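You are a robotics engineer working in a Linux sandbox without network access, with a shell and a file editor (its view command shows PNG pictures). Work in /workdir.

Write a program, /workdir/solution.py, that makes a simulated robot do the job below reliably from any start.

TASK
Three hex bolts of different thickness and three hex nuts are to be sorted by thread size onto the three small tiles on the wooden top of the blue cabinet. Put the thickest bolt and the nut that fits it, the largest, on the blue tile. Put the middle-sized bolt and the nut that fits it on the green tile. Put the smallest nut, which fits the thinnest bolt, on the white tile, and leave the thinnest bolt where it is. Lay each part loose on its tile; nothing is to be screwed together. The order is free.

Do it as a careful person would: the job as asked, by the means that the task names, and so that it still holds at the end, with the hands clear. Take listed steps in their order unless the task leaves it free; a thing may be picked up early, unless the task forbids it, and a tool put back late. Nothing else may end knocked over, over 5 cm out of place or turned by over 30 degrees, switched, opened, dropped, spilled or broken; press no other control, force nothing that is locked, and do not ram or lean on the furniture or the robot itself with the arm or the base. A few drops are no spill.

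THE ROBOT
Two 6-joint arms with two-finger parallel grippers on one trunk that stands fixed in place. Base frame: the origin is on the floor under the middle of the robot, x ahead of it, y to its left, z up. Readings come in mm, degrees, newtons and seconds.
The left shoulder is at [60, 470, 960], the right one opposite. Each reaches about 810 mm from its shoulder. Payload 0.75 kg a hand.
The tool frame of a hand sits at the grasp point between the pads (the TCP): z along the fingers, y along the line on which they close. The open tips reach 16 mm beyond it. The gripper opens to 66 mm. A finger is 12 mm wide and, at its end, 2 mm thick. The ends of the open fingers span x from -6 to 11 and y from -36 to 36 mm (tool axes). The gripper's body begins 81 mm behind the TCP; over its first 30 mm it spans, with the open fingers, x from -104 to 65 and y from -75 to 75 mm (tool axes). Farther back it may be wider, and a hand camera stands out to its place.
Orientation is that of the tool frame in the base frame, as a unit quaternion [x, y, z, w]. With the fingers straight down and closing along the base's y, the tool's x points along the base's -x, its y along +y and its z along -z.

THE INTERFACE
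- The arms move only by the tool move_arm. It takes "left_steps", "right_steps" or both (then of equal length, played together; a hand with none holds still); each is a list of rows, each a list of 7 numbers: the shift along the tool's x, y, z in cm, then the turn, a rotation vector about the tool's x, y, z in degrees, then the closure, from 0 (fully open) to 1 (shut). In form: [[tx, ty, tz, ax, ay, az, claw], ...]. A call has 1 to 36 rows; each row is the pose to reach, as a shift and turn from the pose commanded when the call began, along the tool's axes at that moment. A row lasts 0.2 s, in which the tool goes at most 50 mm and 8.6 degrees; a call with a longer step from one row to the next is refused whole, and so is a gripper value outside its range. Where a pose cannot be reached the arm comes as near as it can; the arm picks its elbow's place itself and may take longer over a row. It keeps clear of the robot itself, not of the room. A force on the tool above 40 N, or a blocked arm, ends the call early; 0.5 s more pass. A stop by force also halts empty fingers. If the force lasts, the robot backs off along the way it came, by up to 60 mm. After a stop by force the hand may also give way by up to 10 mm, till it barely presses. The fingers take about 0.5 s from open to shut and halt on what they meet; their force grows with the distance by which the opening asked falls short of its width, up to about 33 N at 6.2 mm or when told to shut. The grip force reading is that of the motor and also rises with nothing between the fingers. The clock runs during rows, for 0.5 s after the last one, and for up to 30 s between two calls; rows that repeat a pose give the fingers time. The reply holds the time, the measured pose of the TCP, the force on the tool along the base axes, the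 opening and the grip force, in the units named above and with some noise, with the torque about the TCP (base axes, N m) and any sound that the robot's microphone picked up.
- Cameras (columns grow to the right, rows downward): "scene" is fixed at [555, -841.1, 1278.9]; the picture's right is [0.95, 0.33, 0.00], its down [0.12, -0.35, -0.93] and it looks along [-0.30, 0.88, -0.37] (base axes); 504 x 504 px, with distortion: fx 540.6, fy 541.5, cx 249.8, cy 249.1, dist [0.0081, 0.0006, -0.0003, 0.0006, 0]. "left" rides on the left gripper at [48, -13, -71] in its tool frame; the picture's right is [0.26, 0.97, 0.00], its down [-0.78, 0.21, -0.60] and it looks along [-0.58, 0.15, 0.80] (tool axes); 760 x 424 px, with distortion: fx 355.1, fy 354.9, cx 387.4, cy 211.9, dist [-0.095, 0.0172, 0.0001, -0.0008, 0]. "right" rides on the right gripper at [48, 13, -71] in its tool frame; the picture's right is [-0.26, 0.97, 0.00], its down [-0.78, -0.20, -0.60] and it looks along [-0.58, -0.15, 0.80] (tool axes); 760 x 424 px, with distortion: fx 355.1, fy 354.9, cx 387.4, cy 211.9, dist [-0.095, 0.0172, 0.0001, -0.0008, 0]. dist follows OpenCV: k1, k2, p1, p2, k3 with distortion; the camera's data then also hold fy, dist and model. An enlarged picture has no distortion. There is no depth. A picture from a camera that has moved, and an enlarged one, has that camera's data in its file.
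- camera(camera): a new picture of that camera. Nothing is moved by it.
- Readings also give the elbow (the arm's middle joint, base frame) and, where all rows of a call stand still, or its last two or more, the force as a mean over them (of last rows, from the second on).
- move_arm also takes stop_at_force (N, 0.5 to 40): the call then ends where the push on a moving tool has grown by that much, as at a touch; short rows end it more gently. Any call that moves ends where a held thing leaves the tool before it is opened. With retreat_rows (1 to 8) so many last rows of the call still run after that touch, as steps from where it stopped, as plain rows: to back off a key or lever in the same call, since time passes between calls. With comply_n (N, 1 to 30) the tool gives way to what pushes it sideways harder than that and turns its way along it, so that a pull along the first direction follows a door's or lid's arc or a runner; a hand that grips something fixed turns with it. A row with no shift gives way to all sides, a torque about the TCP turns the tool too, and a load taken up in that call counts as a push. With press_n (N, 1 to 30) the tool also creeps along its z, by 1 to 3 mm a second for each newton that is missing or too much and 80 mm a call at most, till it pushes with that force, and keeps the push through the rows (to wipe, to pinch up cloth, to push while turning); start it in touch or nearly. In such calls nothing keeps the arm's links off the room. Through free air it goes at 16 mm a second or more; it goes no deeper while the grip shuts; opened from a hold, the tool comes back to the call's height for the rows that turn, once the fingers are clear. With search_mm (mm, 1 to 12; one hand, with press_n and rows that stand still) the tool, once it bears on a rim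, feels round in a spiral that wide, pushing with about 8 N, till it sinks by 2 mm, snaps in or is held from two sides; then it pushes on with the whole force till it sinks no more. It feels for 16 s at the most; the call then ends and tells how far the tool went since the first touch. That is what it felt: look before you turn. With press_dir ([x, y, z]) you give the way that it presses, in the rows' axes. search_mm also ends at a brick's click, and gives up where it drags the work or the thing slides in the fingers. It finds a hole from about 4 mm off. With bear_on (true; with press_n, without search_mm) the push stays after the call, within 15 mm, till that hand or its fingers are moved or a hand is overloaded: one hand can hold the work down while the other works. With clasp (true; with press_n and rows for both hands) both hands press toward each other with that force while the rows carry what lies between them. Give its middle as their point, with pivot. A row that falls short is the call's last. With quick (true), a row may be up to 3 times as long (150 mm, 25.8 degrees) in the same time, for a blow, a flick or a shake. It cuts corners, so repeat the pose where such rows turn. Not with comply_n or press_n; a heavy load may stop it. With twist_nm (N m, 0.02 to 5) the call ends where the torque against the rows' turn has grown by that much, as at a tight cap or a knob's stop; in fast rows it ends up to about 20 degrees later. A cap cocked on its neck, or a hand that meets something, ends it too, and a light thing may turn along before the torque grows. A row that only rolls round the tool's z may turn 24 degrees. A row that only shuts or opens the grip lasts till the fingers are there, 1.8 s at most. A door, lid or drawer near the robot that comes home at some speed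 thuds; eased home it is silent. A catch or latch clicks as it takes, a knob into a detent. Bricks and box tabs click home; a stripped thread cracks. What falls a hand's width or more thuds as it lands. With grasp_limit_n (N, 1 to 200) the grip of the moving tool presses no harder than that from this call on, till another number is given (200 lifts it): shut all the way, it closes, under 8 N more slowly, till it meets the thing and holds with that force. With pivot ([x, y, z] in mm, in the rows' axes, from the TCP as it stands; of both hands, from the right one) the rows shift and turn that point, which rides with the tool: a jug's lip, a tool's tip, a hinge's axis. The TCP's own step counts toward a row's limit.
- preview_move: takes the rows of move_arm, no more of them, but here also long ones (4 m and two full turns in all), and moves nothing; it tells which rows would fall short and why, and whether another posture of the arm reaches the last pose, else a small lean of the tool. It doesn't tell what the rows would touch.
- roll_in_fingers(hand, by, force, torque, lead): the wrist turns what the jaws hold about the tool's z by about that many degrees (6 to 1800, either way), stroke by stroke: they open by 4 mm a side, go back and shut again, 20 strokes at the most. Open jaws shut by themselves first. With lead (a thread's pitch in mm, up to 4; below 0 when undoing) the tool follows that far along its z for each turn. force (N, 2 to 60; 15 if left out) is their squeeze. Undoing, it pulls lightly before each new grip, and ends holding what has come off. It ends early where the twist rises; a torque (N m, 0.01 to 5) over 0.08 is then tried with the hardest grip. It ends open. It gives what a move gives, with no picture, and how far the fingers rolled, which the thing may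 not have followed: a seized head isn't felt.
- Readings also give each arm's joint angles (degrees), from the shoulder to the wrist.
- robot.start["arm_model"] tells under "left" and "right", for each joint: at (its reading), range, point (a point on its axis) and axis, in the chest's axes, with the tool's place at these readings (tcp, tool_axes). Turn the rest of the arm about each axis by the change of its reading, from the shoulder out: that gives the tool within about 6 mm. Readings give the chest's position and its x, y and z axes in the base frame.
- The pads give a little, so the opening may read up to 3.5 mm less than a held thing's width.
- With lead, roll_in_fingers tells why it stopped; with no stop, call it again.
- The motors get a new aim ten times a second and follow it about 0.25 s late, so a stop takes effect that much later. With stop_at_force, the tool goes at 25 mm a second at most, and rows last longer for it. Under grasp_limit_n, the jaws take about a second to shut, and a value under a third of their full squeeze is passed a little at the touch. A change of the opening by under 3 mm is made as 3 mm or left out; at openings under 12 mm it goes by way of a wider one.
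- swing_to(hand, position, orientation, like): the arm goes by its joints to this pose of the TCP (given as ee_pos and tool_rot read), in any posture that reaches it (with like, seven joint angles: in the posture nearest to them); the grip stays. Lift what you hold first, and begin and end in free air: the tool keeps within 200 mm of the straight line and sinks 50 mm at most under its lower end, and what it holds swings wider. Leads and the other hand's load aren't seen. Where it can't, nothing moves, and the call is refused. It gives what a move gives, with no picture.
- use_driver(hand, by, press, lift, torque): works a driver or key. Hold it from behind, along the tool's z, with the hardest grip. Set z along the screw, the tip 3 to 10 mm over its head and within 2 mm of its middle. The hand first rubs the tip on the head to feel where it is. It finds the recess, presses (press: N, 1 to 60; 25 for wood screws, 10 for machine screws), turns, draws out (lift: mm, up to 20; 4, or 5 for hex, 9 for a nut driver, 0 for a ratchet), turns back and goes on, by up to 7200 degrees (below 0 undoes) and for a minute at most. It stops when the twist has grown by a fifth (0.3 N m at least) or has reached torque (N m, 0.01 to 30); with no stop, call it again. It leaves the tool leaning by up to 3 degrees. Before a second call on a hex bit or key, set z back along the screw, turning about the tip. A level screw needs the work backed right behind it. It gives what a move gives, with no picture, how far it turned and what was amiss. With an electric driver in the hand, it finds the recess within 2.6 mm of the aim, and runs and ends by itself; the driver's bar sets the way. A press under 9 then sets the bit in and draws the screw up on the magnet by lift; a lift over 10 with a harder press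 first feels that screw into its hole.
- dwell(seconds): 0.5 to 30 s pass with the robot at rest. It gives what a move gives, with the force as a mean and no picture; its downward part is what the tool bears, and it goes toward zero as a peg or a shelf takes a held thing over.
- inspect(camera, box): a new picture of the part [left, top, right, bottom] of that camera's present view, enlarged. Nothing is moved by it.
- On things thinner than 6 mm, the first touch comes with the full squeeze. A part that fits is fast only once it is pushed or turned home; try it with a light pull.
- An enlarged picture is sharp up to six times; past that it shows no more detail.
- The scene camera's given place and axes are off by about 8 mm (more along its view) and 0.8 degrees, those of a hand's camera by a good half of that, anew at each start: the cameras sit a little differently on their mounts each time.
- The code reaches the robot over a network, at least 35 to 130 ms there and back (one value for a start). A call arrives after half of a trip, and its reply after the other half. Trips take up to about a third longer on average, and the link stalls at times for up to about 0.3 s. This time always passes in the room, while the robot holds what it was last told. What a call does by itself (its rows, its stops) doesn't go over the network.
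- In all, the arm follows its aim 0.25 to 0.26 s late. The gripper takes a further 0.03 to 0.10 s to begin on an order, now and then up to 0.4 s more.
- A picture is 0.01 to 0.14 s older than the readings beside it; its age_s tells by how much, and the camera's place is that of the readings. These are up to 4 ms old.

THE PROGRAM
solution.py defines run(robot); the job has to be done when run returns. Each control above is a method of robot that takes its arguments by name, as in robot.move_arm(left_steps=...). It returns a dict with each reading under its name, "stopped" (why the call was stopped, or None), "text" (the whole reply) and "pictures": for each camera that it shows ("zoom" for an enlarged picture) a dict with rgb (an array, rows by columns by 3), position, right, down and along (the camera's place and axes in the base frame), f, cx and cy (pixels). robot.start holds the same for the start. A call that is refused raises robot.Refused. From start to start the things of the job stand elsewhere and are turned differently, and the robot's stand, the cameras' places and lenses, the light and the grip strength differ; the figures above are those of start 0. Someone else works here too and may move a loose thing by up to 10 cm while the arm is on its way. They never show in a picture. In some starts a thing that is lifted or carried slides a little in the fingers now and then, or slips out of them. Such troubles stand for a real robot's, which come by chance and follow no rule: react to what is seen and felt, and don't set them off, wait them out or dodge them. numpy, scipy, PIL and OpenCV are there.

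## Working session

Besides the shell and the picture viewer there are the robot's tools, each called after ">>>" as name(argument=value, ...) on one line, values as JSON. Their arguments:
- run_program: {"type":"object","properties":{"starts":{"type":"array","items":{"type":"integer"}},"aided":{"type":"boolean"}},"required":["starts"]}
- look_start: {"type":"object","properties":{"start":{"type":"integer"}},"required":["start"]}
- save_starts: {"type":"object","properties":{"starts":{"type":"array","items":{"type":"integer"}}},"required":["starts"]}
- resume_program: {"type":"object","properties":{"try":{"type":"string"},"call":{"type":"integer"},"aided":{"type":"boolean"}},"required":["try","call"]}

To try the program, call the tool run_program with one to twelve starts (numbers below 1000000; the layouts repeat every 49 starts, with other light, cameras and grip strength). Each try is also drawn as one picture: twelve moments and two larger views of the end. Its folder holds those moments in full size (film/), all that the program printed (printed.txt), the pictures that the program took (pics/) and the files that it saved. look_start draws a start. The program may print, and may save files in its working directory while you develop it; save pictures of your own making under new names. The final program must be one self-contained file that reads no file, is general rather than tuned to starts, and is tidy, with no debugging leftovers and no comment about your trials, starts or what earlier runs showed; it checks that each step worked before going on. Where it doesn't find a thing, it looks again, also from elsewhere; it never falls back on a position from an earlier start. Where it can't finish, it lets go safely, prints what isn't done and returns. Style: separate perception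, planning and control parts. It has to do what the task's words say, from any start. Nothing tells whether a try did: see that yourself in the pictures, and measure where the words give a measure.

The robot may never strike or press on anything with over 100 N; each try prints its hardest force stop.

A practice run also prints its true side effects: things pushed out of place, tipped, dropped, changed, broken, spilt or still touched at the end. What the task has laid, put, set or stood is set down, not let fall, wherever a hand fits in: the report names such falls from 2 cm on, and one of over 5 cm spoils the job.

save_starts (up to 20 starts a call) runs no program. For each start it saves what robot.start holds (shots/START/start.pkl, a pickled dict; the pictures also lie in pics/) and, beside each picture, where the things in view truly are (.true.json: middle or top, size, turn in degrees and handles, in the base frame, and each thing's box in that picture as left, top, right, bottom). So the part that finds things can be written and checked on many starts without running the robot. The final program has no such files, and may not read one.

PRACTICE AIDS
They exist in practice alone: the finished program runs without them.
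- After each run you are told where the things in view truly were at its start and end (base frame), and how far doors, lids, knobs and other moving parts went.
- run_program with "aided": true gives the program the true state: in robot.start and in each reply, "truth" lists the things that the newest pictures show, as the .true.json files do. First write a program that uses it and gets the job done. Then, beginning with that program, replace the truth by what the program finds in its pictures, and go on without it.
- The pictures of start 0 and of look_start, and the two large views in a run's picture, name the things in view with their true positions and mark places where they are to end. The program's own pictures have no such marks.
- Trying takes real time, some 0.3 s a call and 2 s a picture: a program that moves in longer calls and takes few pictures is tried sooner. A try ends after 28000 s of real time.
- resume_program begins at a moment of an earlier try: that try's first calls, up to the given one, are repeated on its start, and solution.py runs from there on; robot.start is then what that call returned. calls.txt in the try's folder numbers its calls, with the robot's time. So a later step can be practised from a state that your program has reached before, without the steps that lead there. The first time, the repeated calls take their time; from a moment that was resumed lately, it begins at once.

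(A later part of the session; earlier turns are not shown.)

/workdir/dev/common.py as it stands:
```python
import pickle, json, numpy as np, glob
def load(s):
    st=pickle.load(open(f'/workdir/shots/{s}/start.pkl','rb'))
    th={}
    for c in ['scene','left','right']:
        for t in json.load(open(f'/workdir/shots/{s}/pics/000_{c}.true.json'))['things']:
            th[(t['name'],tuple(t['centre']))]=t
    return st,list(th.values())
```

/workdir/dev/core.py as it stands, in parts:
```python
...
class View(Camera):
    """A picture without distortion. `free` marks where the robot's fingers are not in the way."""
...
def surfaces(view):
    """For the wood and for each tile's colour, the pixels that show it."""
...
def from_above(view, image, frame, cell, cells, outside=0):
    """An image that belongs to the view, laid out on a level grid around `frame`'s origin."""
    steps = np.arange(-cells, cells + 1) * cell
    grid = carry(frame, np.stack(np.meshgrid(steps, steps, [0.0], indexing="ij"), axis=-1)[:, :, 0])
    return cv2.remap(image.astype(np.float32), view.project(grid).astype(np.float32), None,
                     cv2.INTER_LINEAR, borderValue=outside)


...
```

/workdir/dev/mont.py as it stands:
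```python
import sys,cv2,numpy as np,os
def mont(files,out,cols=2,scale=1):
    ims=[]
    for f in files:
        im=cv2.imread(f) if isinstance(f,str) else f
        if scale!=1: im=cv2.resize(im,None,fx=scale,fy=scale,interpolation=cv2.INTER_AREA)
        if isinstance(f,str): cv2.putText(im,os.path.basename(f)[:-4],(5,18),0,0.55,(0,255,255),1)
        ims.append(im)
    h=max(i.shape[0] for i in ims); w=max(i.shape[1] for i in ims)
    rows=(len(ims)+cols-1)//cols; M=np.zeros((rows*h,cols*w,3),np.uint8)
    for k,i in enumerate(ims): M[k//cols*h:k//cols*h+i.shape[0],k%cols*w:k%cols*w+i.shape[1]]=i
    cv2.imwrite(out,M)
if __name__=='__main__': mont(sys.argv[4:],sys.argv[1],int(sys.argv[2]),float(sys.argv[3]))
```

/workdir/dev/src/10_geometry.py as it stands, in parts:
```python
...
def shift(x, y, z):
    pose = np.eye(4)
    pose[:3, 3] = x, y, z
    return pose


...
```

```bash
cd /workdir/dev; cat fing.py t4.py t3.py; cat ../solution.py | tail -40; ls ../runs ../runs/004_start0; cat ../runs/004_start0/calls.txt | head -20
```

```text
import pickle,numpy as np,cv2,sys
from scipy.optimize import least_squares
from scipy import ndimage as ni
from scipy.spatial.transform import Rotation as Rot
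from common import load
np.set_printoptions(suppress=True,precision=2,linewidth=200)
def und(p):
    K=np.array([[p['f'],0,p['cx']],[0,p.get('fy',p['f']),p['cy']],[0,0,1]])
    return (cv2.undistort(p['rgb'],K,p['dist']) if 'dist' in p else p['rgb']),K
V=[]
def add(key,side,o,p):
    Rt=Rot.from_quat(o[side+'_tool_rot']).as_matrix(); im,K=und(p)
    Rc=Rt.T@np.c_[p['right'],p['down'],p['along']]; c=Rt.T@(p['position']-o[side+'_ee_pos'])
    V.append(dict(key=key,side=side,im=cv2.GaussianBlur(im.astype(np.float32),(0,0),0.8),K=K,R=Rc,c=c,w=o[side+'_width']))
for s in range(20):
    st,_=load(s)
    for side in ('left','right'): add((s,side),side,st,st['pictures'][side])
M={}
for side in ('left','right'):
    vs=[v for v in V if v['side']==side]
    M[side]=(np.mean([v['R'] for v in vs],0),np.mean([v['c'] for v in vs],0)); print(M[side],np.std([v['c'] for v in vs],0))
for s,f in [(1,'002_start1'),(2,'003_start2'),(6,'003_start6')]:
    L=pickle.load(open(f'../runs/{f}/log.pkl','rb')); o=L[0][2]; seen=set()
    for n,a,r in L[1:]:
        if 'left_ee_pos' in r: o=r
        if n=='camera' and a['camera']!='scene':
            side=a['camera']; k=(side,round(o[side+'_width']))
            if k not in seen and k[1]>5: seen.add(k); add((s,side),side,o,r['pictures'][side])
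for v in V: v['R'],v['c']=M[v['side']]
def edges(g,w):
    hw,t,a,b,c,d=g
    E=[]
    for sg in (1,-1):
        A=np.array([hw,t,16.]);B=np.array([hw,0,16.]);C=np.array([-hw,0,16.])
        for P,Q,n in [(A,A+np.array([a,b,-1])*22,14),(B,C,6),(C,C+np.array([-c,d,-1])*30,14),(A,B,1)]:
            s=(np.arange(n)+1)/(n+1)
            X=P+s[:,None]*(Q-P)+[0,w/2,0]; T=np.tile(Q-P,(n,1))/np.linalg.norm(Q-P)
            E.append(np.c_[X*[1,sg,1],T*[1,sg,1]])
    E=np.vstack(E); return E[:,:3],E[:,3:]
def proj(v,X,d):
    c=(X-v['c']-d[:3])@(Rot.from_rotvec(d[3:],degrees=True).as_matrix()@v['R']); u=c@v['K'].T; return u[:,:2]/u[:,2:]
def search(v,g,d,r):
    X,T=edges(g,v['w']); u=proj(v,X,d); t=proj(v,X+.1*T,d)-u; t/=np.linalg.norm(t,axis=1)[:,None]; n=t[:,::-1]*[1,-1]
    s=np.arange(-r-1,r+1.01,.25); P=(u[:,None]+s[None,:,None]*n[:,None]).astype(np.float32)
    pr=cv2.remap(v['im'],P[...,0],P[...,1],cv2.INTER_CUBIC)
    G=np.linalg.norm(pr[:,8:]-pr[:,:-8],axis=2); k=G.argmax(1)
    return u+n*s[4:-4][k][:,None],n,G.max(1)>15
g=np.array([4.5,1.5,.3,.45,.3,0]); keys=sorted(set(v['key'] for v in V)); D={k:np.zeros(6) for k in keys}
def res(v,g,d): return ((proj(v,edges(g,v['w'])[0],d)-v['m'][0])*v['m'][1]).sum(1)*v['m'][2]
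for r in [24,16,10,6,4,3,3,2,2,2]:
    for v in V: v['m']=search(v,g,D[v['key']],r)
    def f(x):
        DD=x[6:].reshape(-1,6)
        return np.concatenate([res(v,x[:6],DD[keys.index(v['key'])]) for v in V]+[(DD/[6,6,6,.6,.6,.6]).ravel()])
    S=np.zeros((len(V)*70+6*len(keys),6+6*len(keys)),bool); S[:len(V)*70,:6]=1
    for i,v in enumerate(V): j=keys.index(v['key']); S[i*70:i*70+70,6+6*j:12+6*j]=1
    S[len(V)*70:,6:]=np.eye(6*len(keys))
    o=least_squares(f,np.r_[g,np.concatenate([D[k] for k in keys])],loss='cauchy',f_scale=r/4,jac_sparsity=S,max_nfev=25,x_scale='jac')
    g=o.x[:6]; D=dict(zip(keys,o.x[6:].reshape(-1,6))); print(r,np.round(g,3).tolist(),np.median(np.abs(o.fun)))
A=np.array([D[k] for k in keys]); print(A.mean(0),A.std(0),np.abs(A).max(0))
ims=[]
for v in V[2:4]+V[40:44]:
    im=v['im'].astype(np.uint8)[:,:,::-1].copy()
    for u in proj(v,edges(g,v['w'])[0],D[v['key']]): cv2.circle(im,tuple(np.round(u).astype(int)),1,(0,255,0),-1)
    ims.append(im)
from mont import mont; mont(ims,'v/m.png',2)
pickle.dump((V[40:],D),open('fing.pkl','wb'))
from t1 import *
ims=[]
for f in sys.argv[1:]:
    L=pickle.load(open(f'{f}/log.pkl','rb')); T=L[0][2]['truth']
    full=[View(r['pictures']['scene']) for n,a,r in L if n=='camera' and a['camera']=='scene'][0]
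    Z=[View(r['pictures']['zoom']) for n,a,r in L if n=='inspect' and a['camera']=='scene']
    lv=measure_levels(full); lz=[p for v in Z for p in measure_levels(v)]; z=np.median([p[2] for p in lz or lv]); c=np.mean(lv,0)
    tiles={col:match_tile(full,Tile(col,shift(c[0],c[1],z+8)),480,range(-90,90,5),3)[0] for col in TILE_COLOURS}
    B=[b for b in find_blobs(full,z,tiles) if flat_distance(b.middle,c)<500]
    print(f,np.array([p[2]-888 for p in lv]),np.array([p[2]-888 for p in lz]),len(B),[tuple(b.middle[:2].astype(int).tolist()) for b in B])
    seen=[]
    for v in Z:
        if v.scale(v.on_level(v.size/2,z))<2.5: continue
        ps=[]
        for b in find_blobs(v,z,tiles):
            if not v.shows(b.middle,90) or any(flat_distance(b.middle,q)<5 for q in seen): continue
            seen.append(b.middle); t0=time.time()
            fits=identify(v,b,MODELS,6,.7); p=fits[0]; ps.append(p)
            t=min([t for t in T if 'hex' in t['name']],key=lambda t:flat_distance(t['centre'],p.middle))
            print('   ',t['name'][5:],[(p.model.name[0][0]+str(p.model.name[1])+'*'*(not p.model.usual),round(float(p.score),2)) for p in fits[:3]],p.middle-t['centre'],round(time.time()-t0,1))
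        ims.append(draw(v,ps))
mont(ims,'v/m.png',6,.6)
from t1 import *
from common import load
for s in range(20):
    st,th=load(s); v=View(st['pictures']['scene']); t0=time.time()
    lv=measure_levels(v); z=np.median([p[2] for p in lv]); c=np.mean(lv,0)
    tt=dict(zip(['blue','white','green'],sorted([t for t in th if t['name']=='wall tile'],key=lambda t:-t['centre'][1])))
    out=''
    for col in TILE_COLOURS:
        t,sc=match_tile(v,Tile(col,shift(c[0],c[1],z+8)),480,range(-90,90,5),3)
        out+=f' | {t.place[:2]-tt[col]["centre"][:2]} {wrapped(heading(t.pose[:,0])-tt[col]["yaw"],180):3.0f} {sc:.2f}'
    print(s,np.array([p[2]-888 for p in lv]),out,round(time.time()-t0,1))
        if self.aim_is_known:
            return
        tcp = self.aim @ shift(0, 0, -TIP_REACH)
        try:
            reply = self.robot.swing_to(hand=self.side, position=tcp[:3, 3].tolist(),
                                        orientation=Rotation.from_matrix(tcp[:3, :3]).as_quat().tolist())
        except self.robot.Refused:
            return
        self.read(reply)
        self.aim_is_known = not reply["stopped"]


import pickle, numpy as np
from scipy.spatial.transform import Rotation as Rot
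class Rec:
    def __init__(s, robot):
        s.r=robot; s.log=[('start',{},robot.start)]; s.start=robot.start; s.Refused=robot.Refused
    def __getattr__(s,n):
        f=getattr(s.r,n)
        def g(**k):
            o=f(**k); s.log.append((n,k,o)); return o
        return g
    def note(s,**k): s.log.append(('note',k,{}))
    def save(s): pickle.dump(s.log,open('log.pkl','wb'))
def run(robot):
    r=Rec(robot)
    try:
        scene=Camera(r.start['pictures']['scene'])
        for s in SIDES:
            a=Arm(r,s); g=plan_parking(a.kinematics,s,scene)
            print(s,'mount',np.round((np.linalg.inv(a.tip)@Camera(r.start['pictures'][s]).pose)[:3,3],1))
            a.move(g); print(np.round(g[:3,3]),np.round(a.tip[:3,3]-g[:3,3],1)); a.fix_aim(); print(a.aim_is_known,np.round(a.tip[:3,3]-g[:3,3],1))
            a.read(r.dwell(seconds=1)); p=r.camera(camera=s)['pictures'][s]
            print(s,'mount',np.round((np.linalg.inv(a.tip)@Camera(p).pose)[:3,3],1))
        r.camera(camera='scene')
        for t in r.start['truth']:
            if 'hex' in t['name']: r.inspect(camera='scene',box=scene.box_around(np.array(t['centre']),60))
            if 'wall tile' in t['name']: r.inspect(camera='scene',box=scene.box_around(np.array(t['centre']),115))
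    finally:
        r.save()
../runs:
002_start1
003_start0
003_start2
003_start6
004_start0
004_start14
004_start16
004_start4
004_start8

../runs/004_start0:
calls.txt
film
film.png
log.pkl
pics
printed.txt
solution.py
1 5.0 s move_arm
2 5.8 s swing_to
3 7.5 s dwell
4 7.6 s camera
5 10.6 s move_arm
6 11.4 s swing_to
7 13.0 s dwell
8 13.1 s camera
9 13.3 s camera
10 13.4 s inspect
11 13.5 s inspect
12 13.6 s inspect
13 13.9 s inspect
14 14.0 s inspect
15 14.1 s inspect
16 14.3 s inspect
17 14.4 s inspect
18 14.5 s inspect
```

View /workdir/start0/pics/000_scene.png

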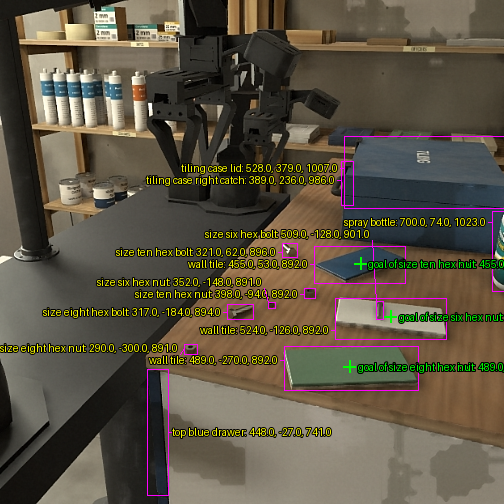

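```bash
cd /workdir/dev; python3 t1.py
```

```text
scene ten hex bolt [('b10', 0.79), ('b8', 0.54), ('b6', 0.51)] [ 2.9 -6.5 -7.9] [ 0.4  0.3] 179 0.3
scene ten hex nut [('n10', 0.89), ('n6*', 0.55), ('b10*', 0.49)] [ 2.7 -6.7 -3.1] [ 1.3 -0.0] 29 0.3
scene eight hex bolt [('b8', 0.58), ('n6*', 0.55), ('n8*', 0.4)] [ 2.3 -6.3 -2.2] [-0.3 -0.3] 178 0.3
scene eight hex nut [('n8', 0.84), ('b8*', 0.48), ('n6*', 0.47)] [ 2.1 -5.8  1.2] [ 0.4 -0.0] 30 0.3
scene six hex nut [('n6', 0.82), ('b6*', 0.54), ('n8*', 0.46)] [ 2.8 -6.3  0.9] [ 0.1 -0.2] 29 0.3
scene six hex bolt [('n8*', 0.85), ('b6', 0.78), ('n10*', 0.56)] [  5.5  -8.0 -18.9] [ 0.0 -0.3] 0 0.4
left ten hex bolt [('b10', 0.81), ('n6*', 0.61), ('n8*', 0.56)] [-0.4 -5.1  0.9] [-0.1 -0.0] -180 0.5
left ten hex bolt [('b10', 0.87), ('b8', 0.63), ('n8*', 0.54)] [-0.1 -4.8  0.6] [-0.1  0.3] -180 0.5
left ten hex nut [('n10', 0.74), ('b10*', 0.44), ('b6', 0.42)] [ 2.2 -1.5  2.1] [-0.4  0.4] -30 0.8
left ten hex nut [('n10', 0.8), ('n6*', 0.6), ('b10*', 0.4)] [ 2.0 -1.3  2.1] [-0.3  0.5] -30 0.8
right eight hex bolt [('n8*', 0.63), ('b8', 0.62), ('n10*', 0.55)] [ 6.1 -6.8 15.6] [-1.9 -4.2] -3 0.5
right eight hex bolt [('n8*', 0.72), ('n6*', 0.59), ('b8', 0.56)] [ 4.5 -4.5 11.3] [-2.2 -6.4] -2 0.5
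right eight hex nut [('n8', 0.77), ('n6*', 0.47), ('b8*', 0.42)] [ 2.2 -4.2  5.4] [ 0.1  2.0] 27 0.8
right eight hex nut [('n8', 0.78), ('n6*', 0.48), ('b8*', 0.48)] [ 2.0 -2.7  5.2] [ 0.1  1.9] 27 0.8
right six hex nut [('n6', 0.72), ('b6*', 0.38), ('n8', 0.23)] [ 1.9 -4.3  4.2] [-0.2  2.0] 27 0.8
right six hex nut [('n6', 0.77), ('b6*', 0.33), ('n10*', 0.24)] [ 1.6 -3.0  4.2] [-0.1  1.9] 27 0.9
scene ten hex bolt [('b10', 0.69), ('n8*', 0.58), ('n6*', 0.44)] [-8.3 16.7 -0.6] [-0.2 -0.2] 180 0.3
scene ten hex nut [('b6', 0.44), ('b8', 0.43), ('b10*', 0.39)] [-9.2 -6.6  2.5] [-0.1 -0.5] 179 0.3
scene eight hex bolt [('b8', 0.71), ('n8*', 0.61), ('b6', 0.56)] [-10.6  15.7   2.5] [-0.1  0.3] 179 0.3
scene eight hex nut [('b8*', 0.49), ('n6*', 0.48), ('n6', 0.4)] [-13.0  14.1  15.6] [ 0.7 -0.1] 29 0.3
scene six hex nut [('n6', 0.83), ('n6*', 0.39), ('n8', 0.39)] [-9.5 16.0  5.4] [ 0.0 -0.2] -30 0.3
scene six hex bolt [('b8', 0.64), ('b6', 0.63), ('n6*', 0.54)] [  9.0  15.9   3.5] [-0.4 -0.2] 90 0.3
left ten hex bolt [('b10', 0.69), ('b6', 0.33), ('n6*', 0.3)] [-7.2  8.9  4.4] [ 2.7 -1.1] -178 0.5
left ten hex bolt [('b10', 0.59), ('b8', 0.43), ('n8*', 0.32)] [-5.1  8.3  4.5] [ 2.1 -0.6] -177 0.5
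left ten hex nut [('n10', 0.93), ('n8*', 0.55), ('n6*', 0.53)] [-5.9 11.8  7.4] [ 1.2 -1.7] -28 0.8
left ten hex nut [('n10', 0.74), ('n6*', 0.52), ('n10*', 0.48)] [-4.3 10.9  7.1] [ 1.2 -1.7] -27 0.8
right eight hex bolt [('b8', 0.82), ('b6', 0.45), ('n10*', 0.29)] [ 0.3 -0.8  1.5] [ 0.3  1.6] 179 0.5
right eight hex bolt [('b8', 0.79), ('b6', 0.33), ('n6*', 0.25)] [ 0.5  0.1  0.2] [ 0.3  1.9] 179 0.5
right eight hex nut [('n8', 0.8), ('n6*', 0.46), ('n6', 0.44)] [-0.1 -0.5  2.9] [-0.3  1.7] 30 0.8
right eight hex nut [('n8', 0.73), ('b8*', 0.44), ('n6', 0.41)] [-0.1  0.4  2.8] [-0.2  1.8] 30 0.8
right six hex nut [('n6', 0.88), ('b6*', 0.53), ('n6*', 0.53)] [-0.6 -2.1  1.0] [-0.7  1.5] 30 0.8
right six hex nut [('n6', 0.86), ('b6*', 0.55), ('b8*', 0.23)] [-0.9 -1.2  0.4] [-1.2  1.5] 30 0.8
```

View /workdir/dev/v/m.png

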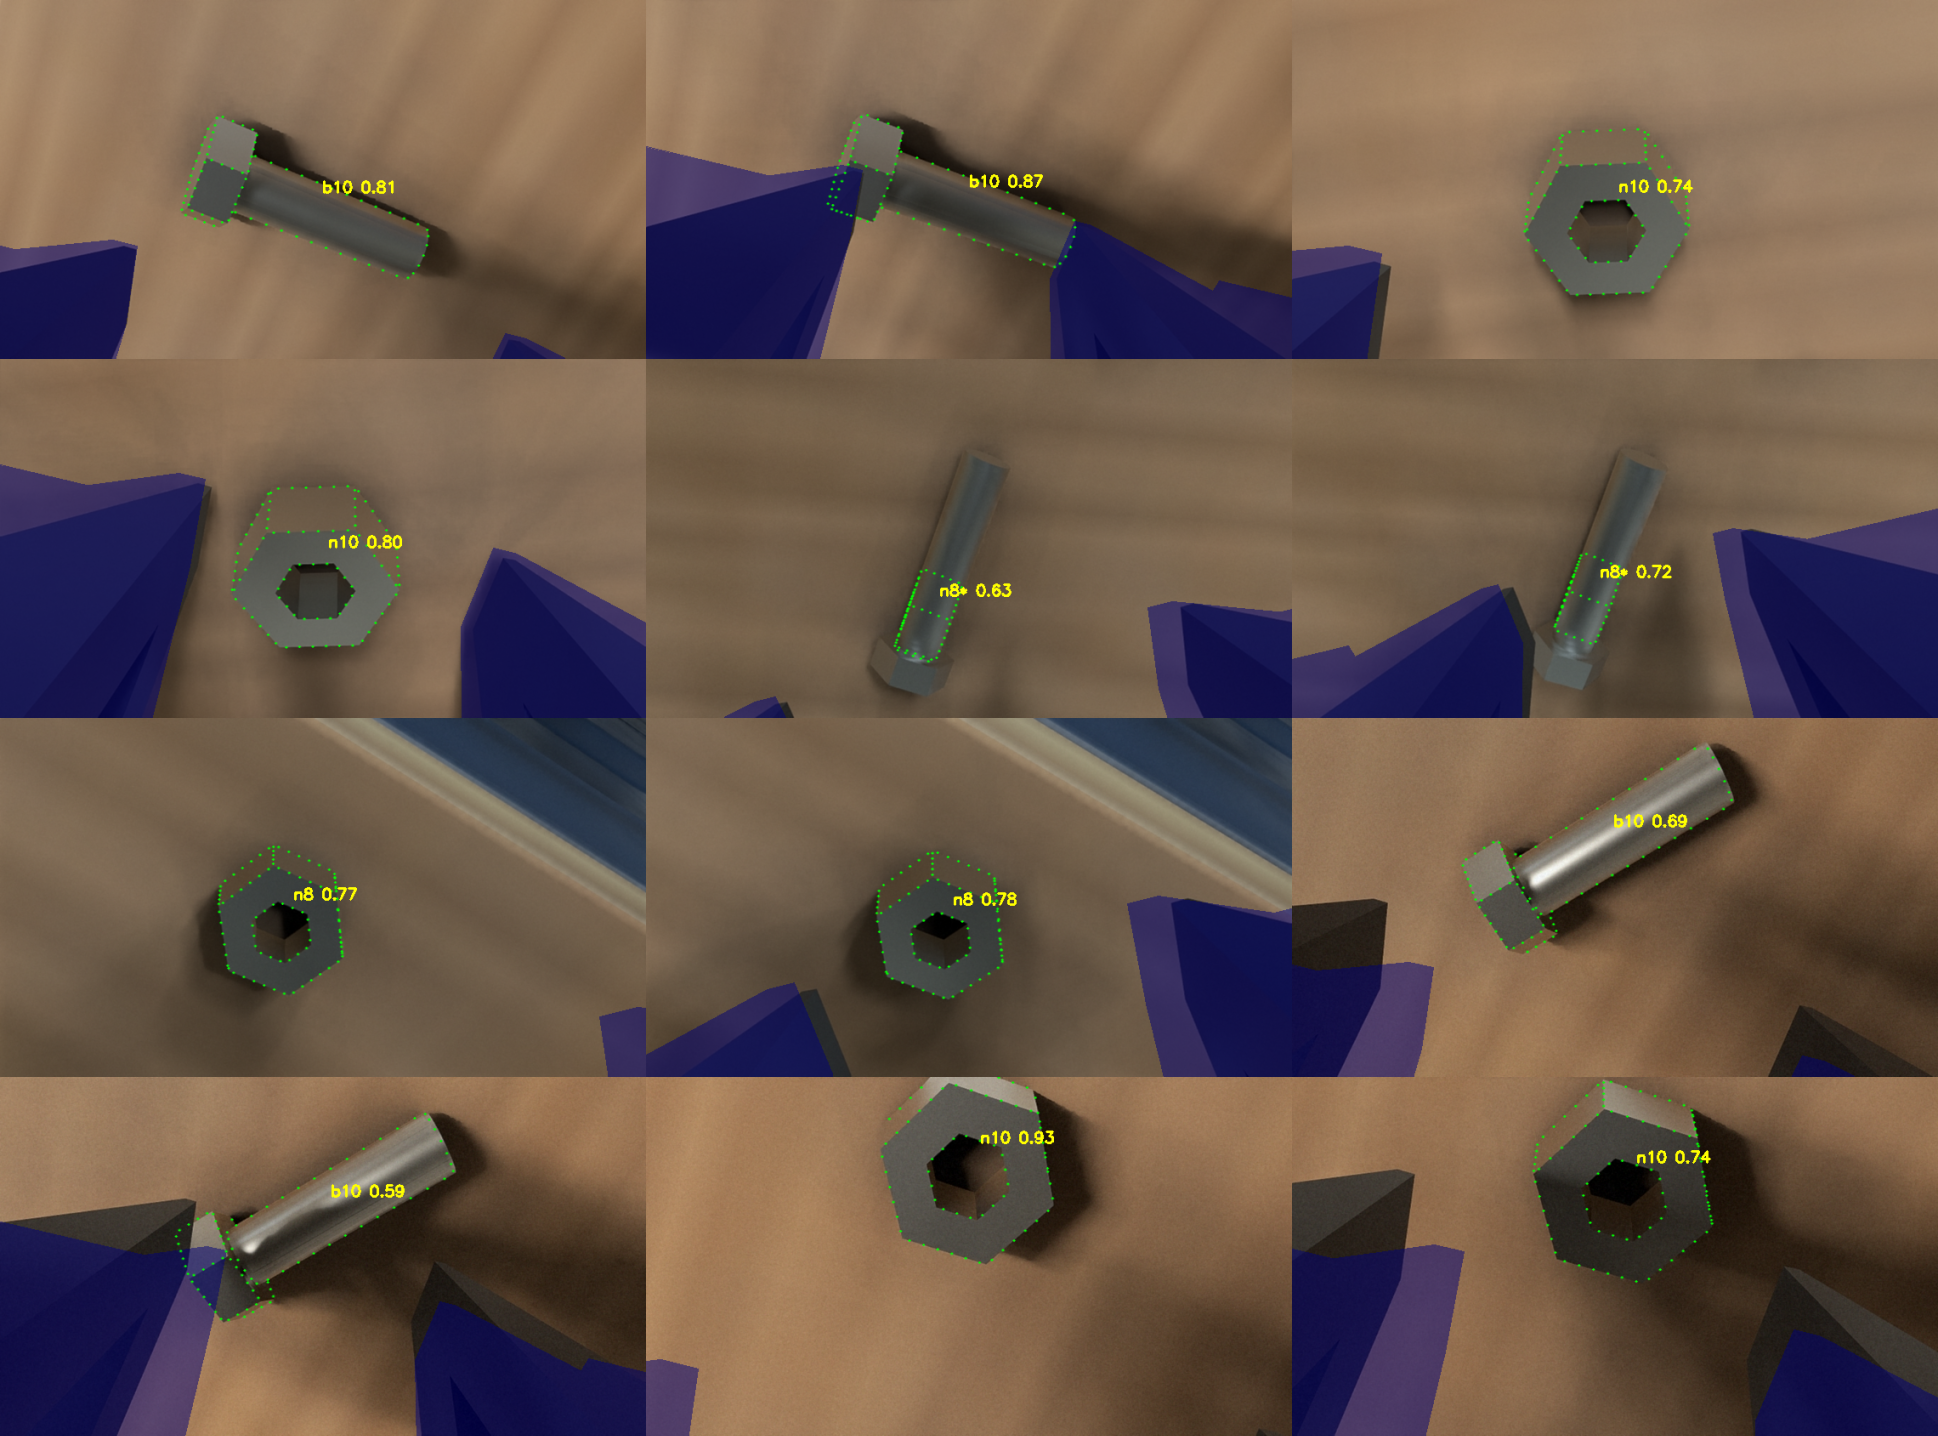

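```bash
cd /workdir/dev; ls ../runs/002_start1/pics | head -80; python3 mont.py v/m2.png 2 0.9 $(ls ../runs/002_start1/pics/*left.png | head -4) $(ls ../runs/002_start1/pics/*right.png | head -4)
```

```text
000_left.json
000_left.png
000_right.json
000_right.png
000_scene.json
000_scene.png
001_zoom.json
001_zoom.png
002_zoom.json
002_zoom.png
005_left.json
005_left.png
007_left.json
007_left.png
010_left.json
010_left.png
012_left.json
012_left.png
014_left.json
014_left.png
015_zoom.json
015_zoom.png
057_left.json
057_left.png
```

View /workdir/dev/v/m2.png

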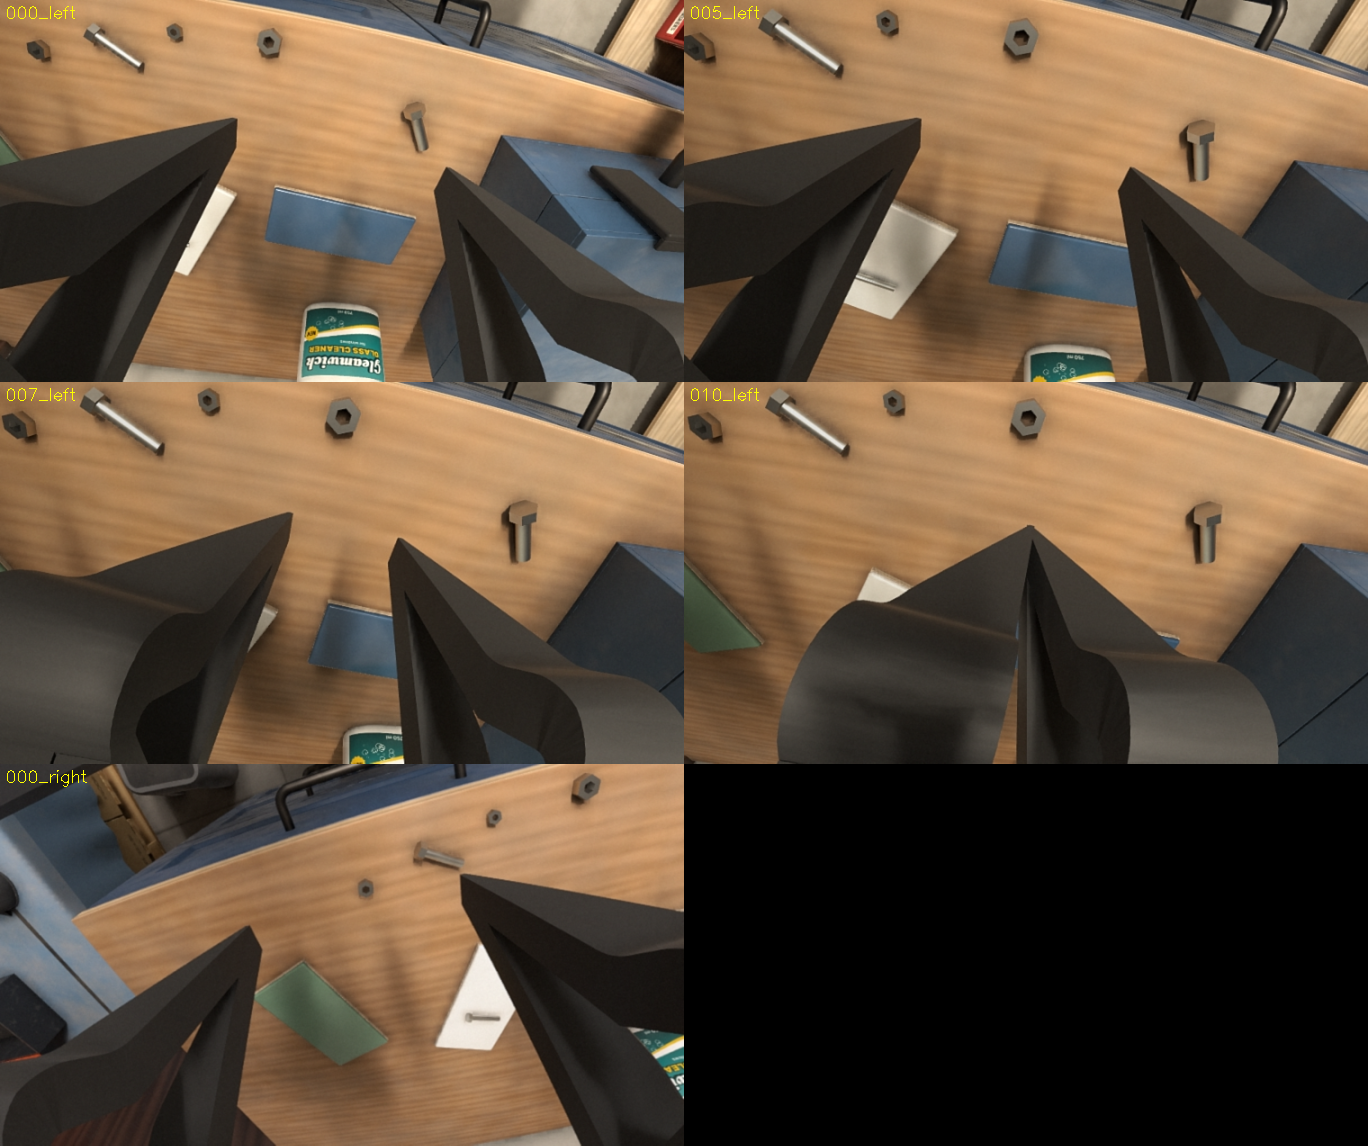

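```bash
cd /workdir/dev; cat > t5.py <<'EOF'
from t1 import *
ims=[]
for f in sys.argv[1:]:
    L=pickle.load(open(f'{f}/log.pkl','rb')); T=L[0][2]['truth']
    full=[View(r['pictures']['scene']) for n,a,r in L if n=='camera' and a['camera']=='scene'][0]
    fr=shift(450,50,888)
    im=from_above(full,full.rgb[:,:,::-1],fr,3,230).astype(np.uint8)
    w=from_above(full,surfaces(full)['wood'],fr,3,230)>.5
    cv2.drawContours(im,cv2.findContours(w.astype(np.uint8),cv2.RETR_LIST,cv2.CHAIN_APPROX_NONE)[0],-1,(0,255,0),1)
    ims.append(np.ascontiguousarray(im[::-1,::-1]))
    print(f,[(t['name'],t['centre'],t.get('size'),t.get('yaw')) for t in T if 'hex' not in t['name'] and 'wall' not in t['name'] and 'catch' not in t['name'] and 'drawer' not in t['name']])
mont(ims,'v/m.png',3,1)
EOF
python3 t5.py ../runs/004_start*
```

```text
../runs/004_start0 [('spray bottle', [700.0, 74.0, 1023.0], [111.0, 58.0, 270.0], -90.0), ('tiling case lid', [528.0, 379.0, 1007.0], None, None)]
../runs/004_start14 []
../runs/004_start16 [('tiling case lid', [528.0, 710.0, 1007.0], None, None), ('spray bottle', [700.0, 406.0, 1023.0], [111.0, 58.0, 270.0], -90.0), ('tiling case', [506.0, 703.0, 933.0], [400.0, 338.0, 90.0], -86.0)]
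../runs/004_start4 [('spray bottle', [608.0, 251.0, 1023.0], [111.0, 58.0, 270.0], -90.0), ('tiling case lid', [436.0, 555.0, 1007.0], None, None), ('tiling case', [414.0, 548.0, 933.0], [400.0, 338.0, 90.0], -86.0)]
../runs/004_start8 [('tiling case lid', [528.0, 686.0, 1007.0], None, None), ('spray bottle trigger', [700.0, 418.0, 1113.0], None, None), ('tiling case', [506.0, 679.0, 933.0], [400.0, 338.0, 90.0], -86.0), ('spray bottle', [700.0, 382.0, 1023.0], [111.0, 58.0, 270.0], -90.0)]
```

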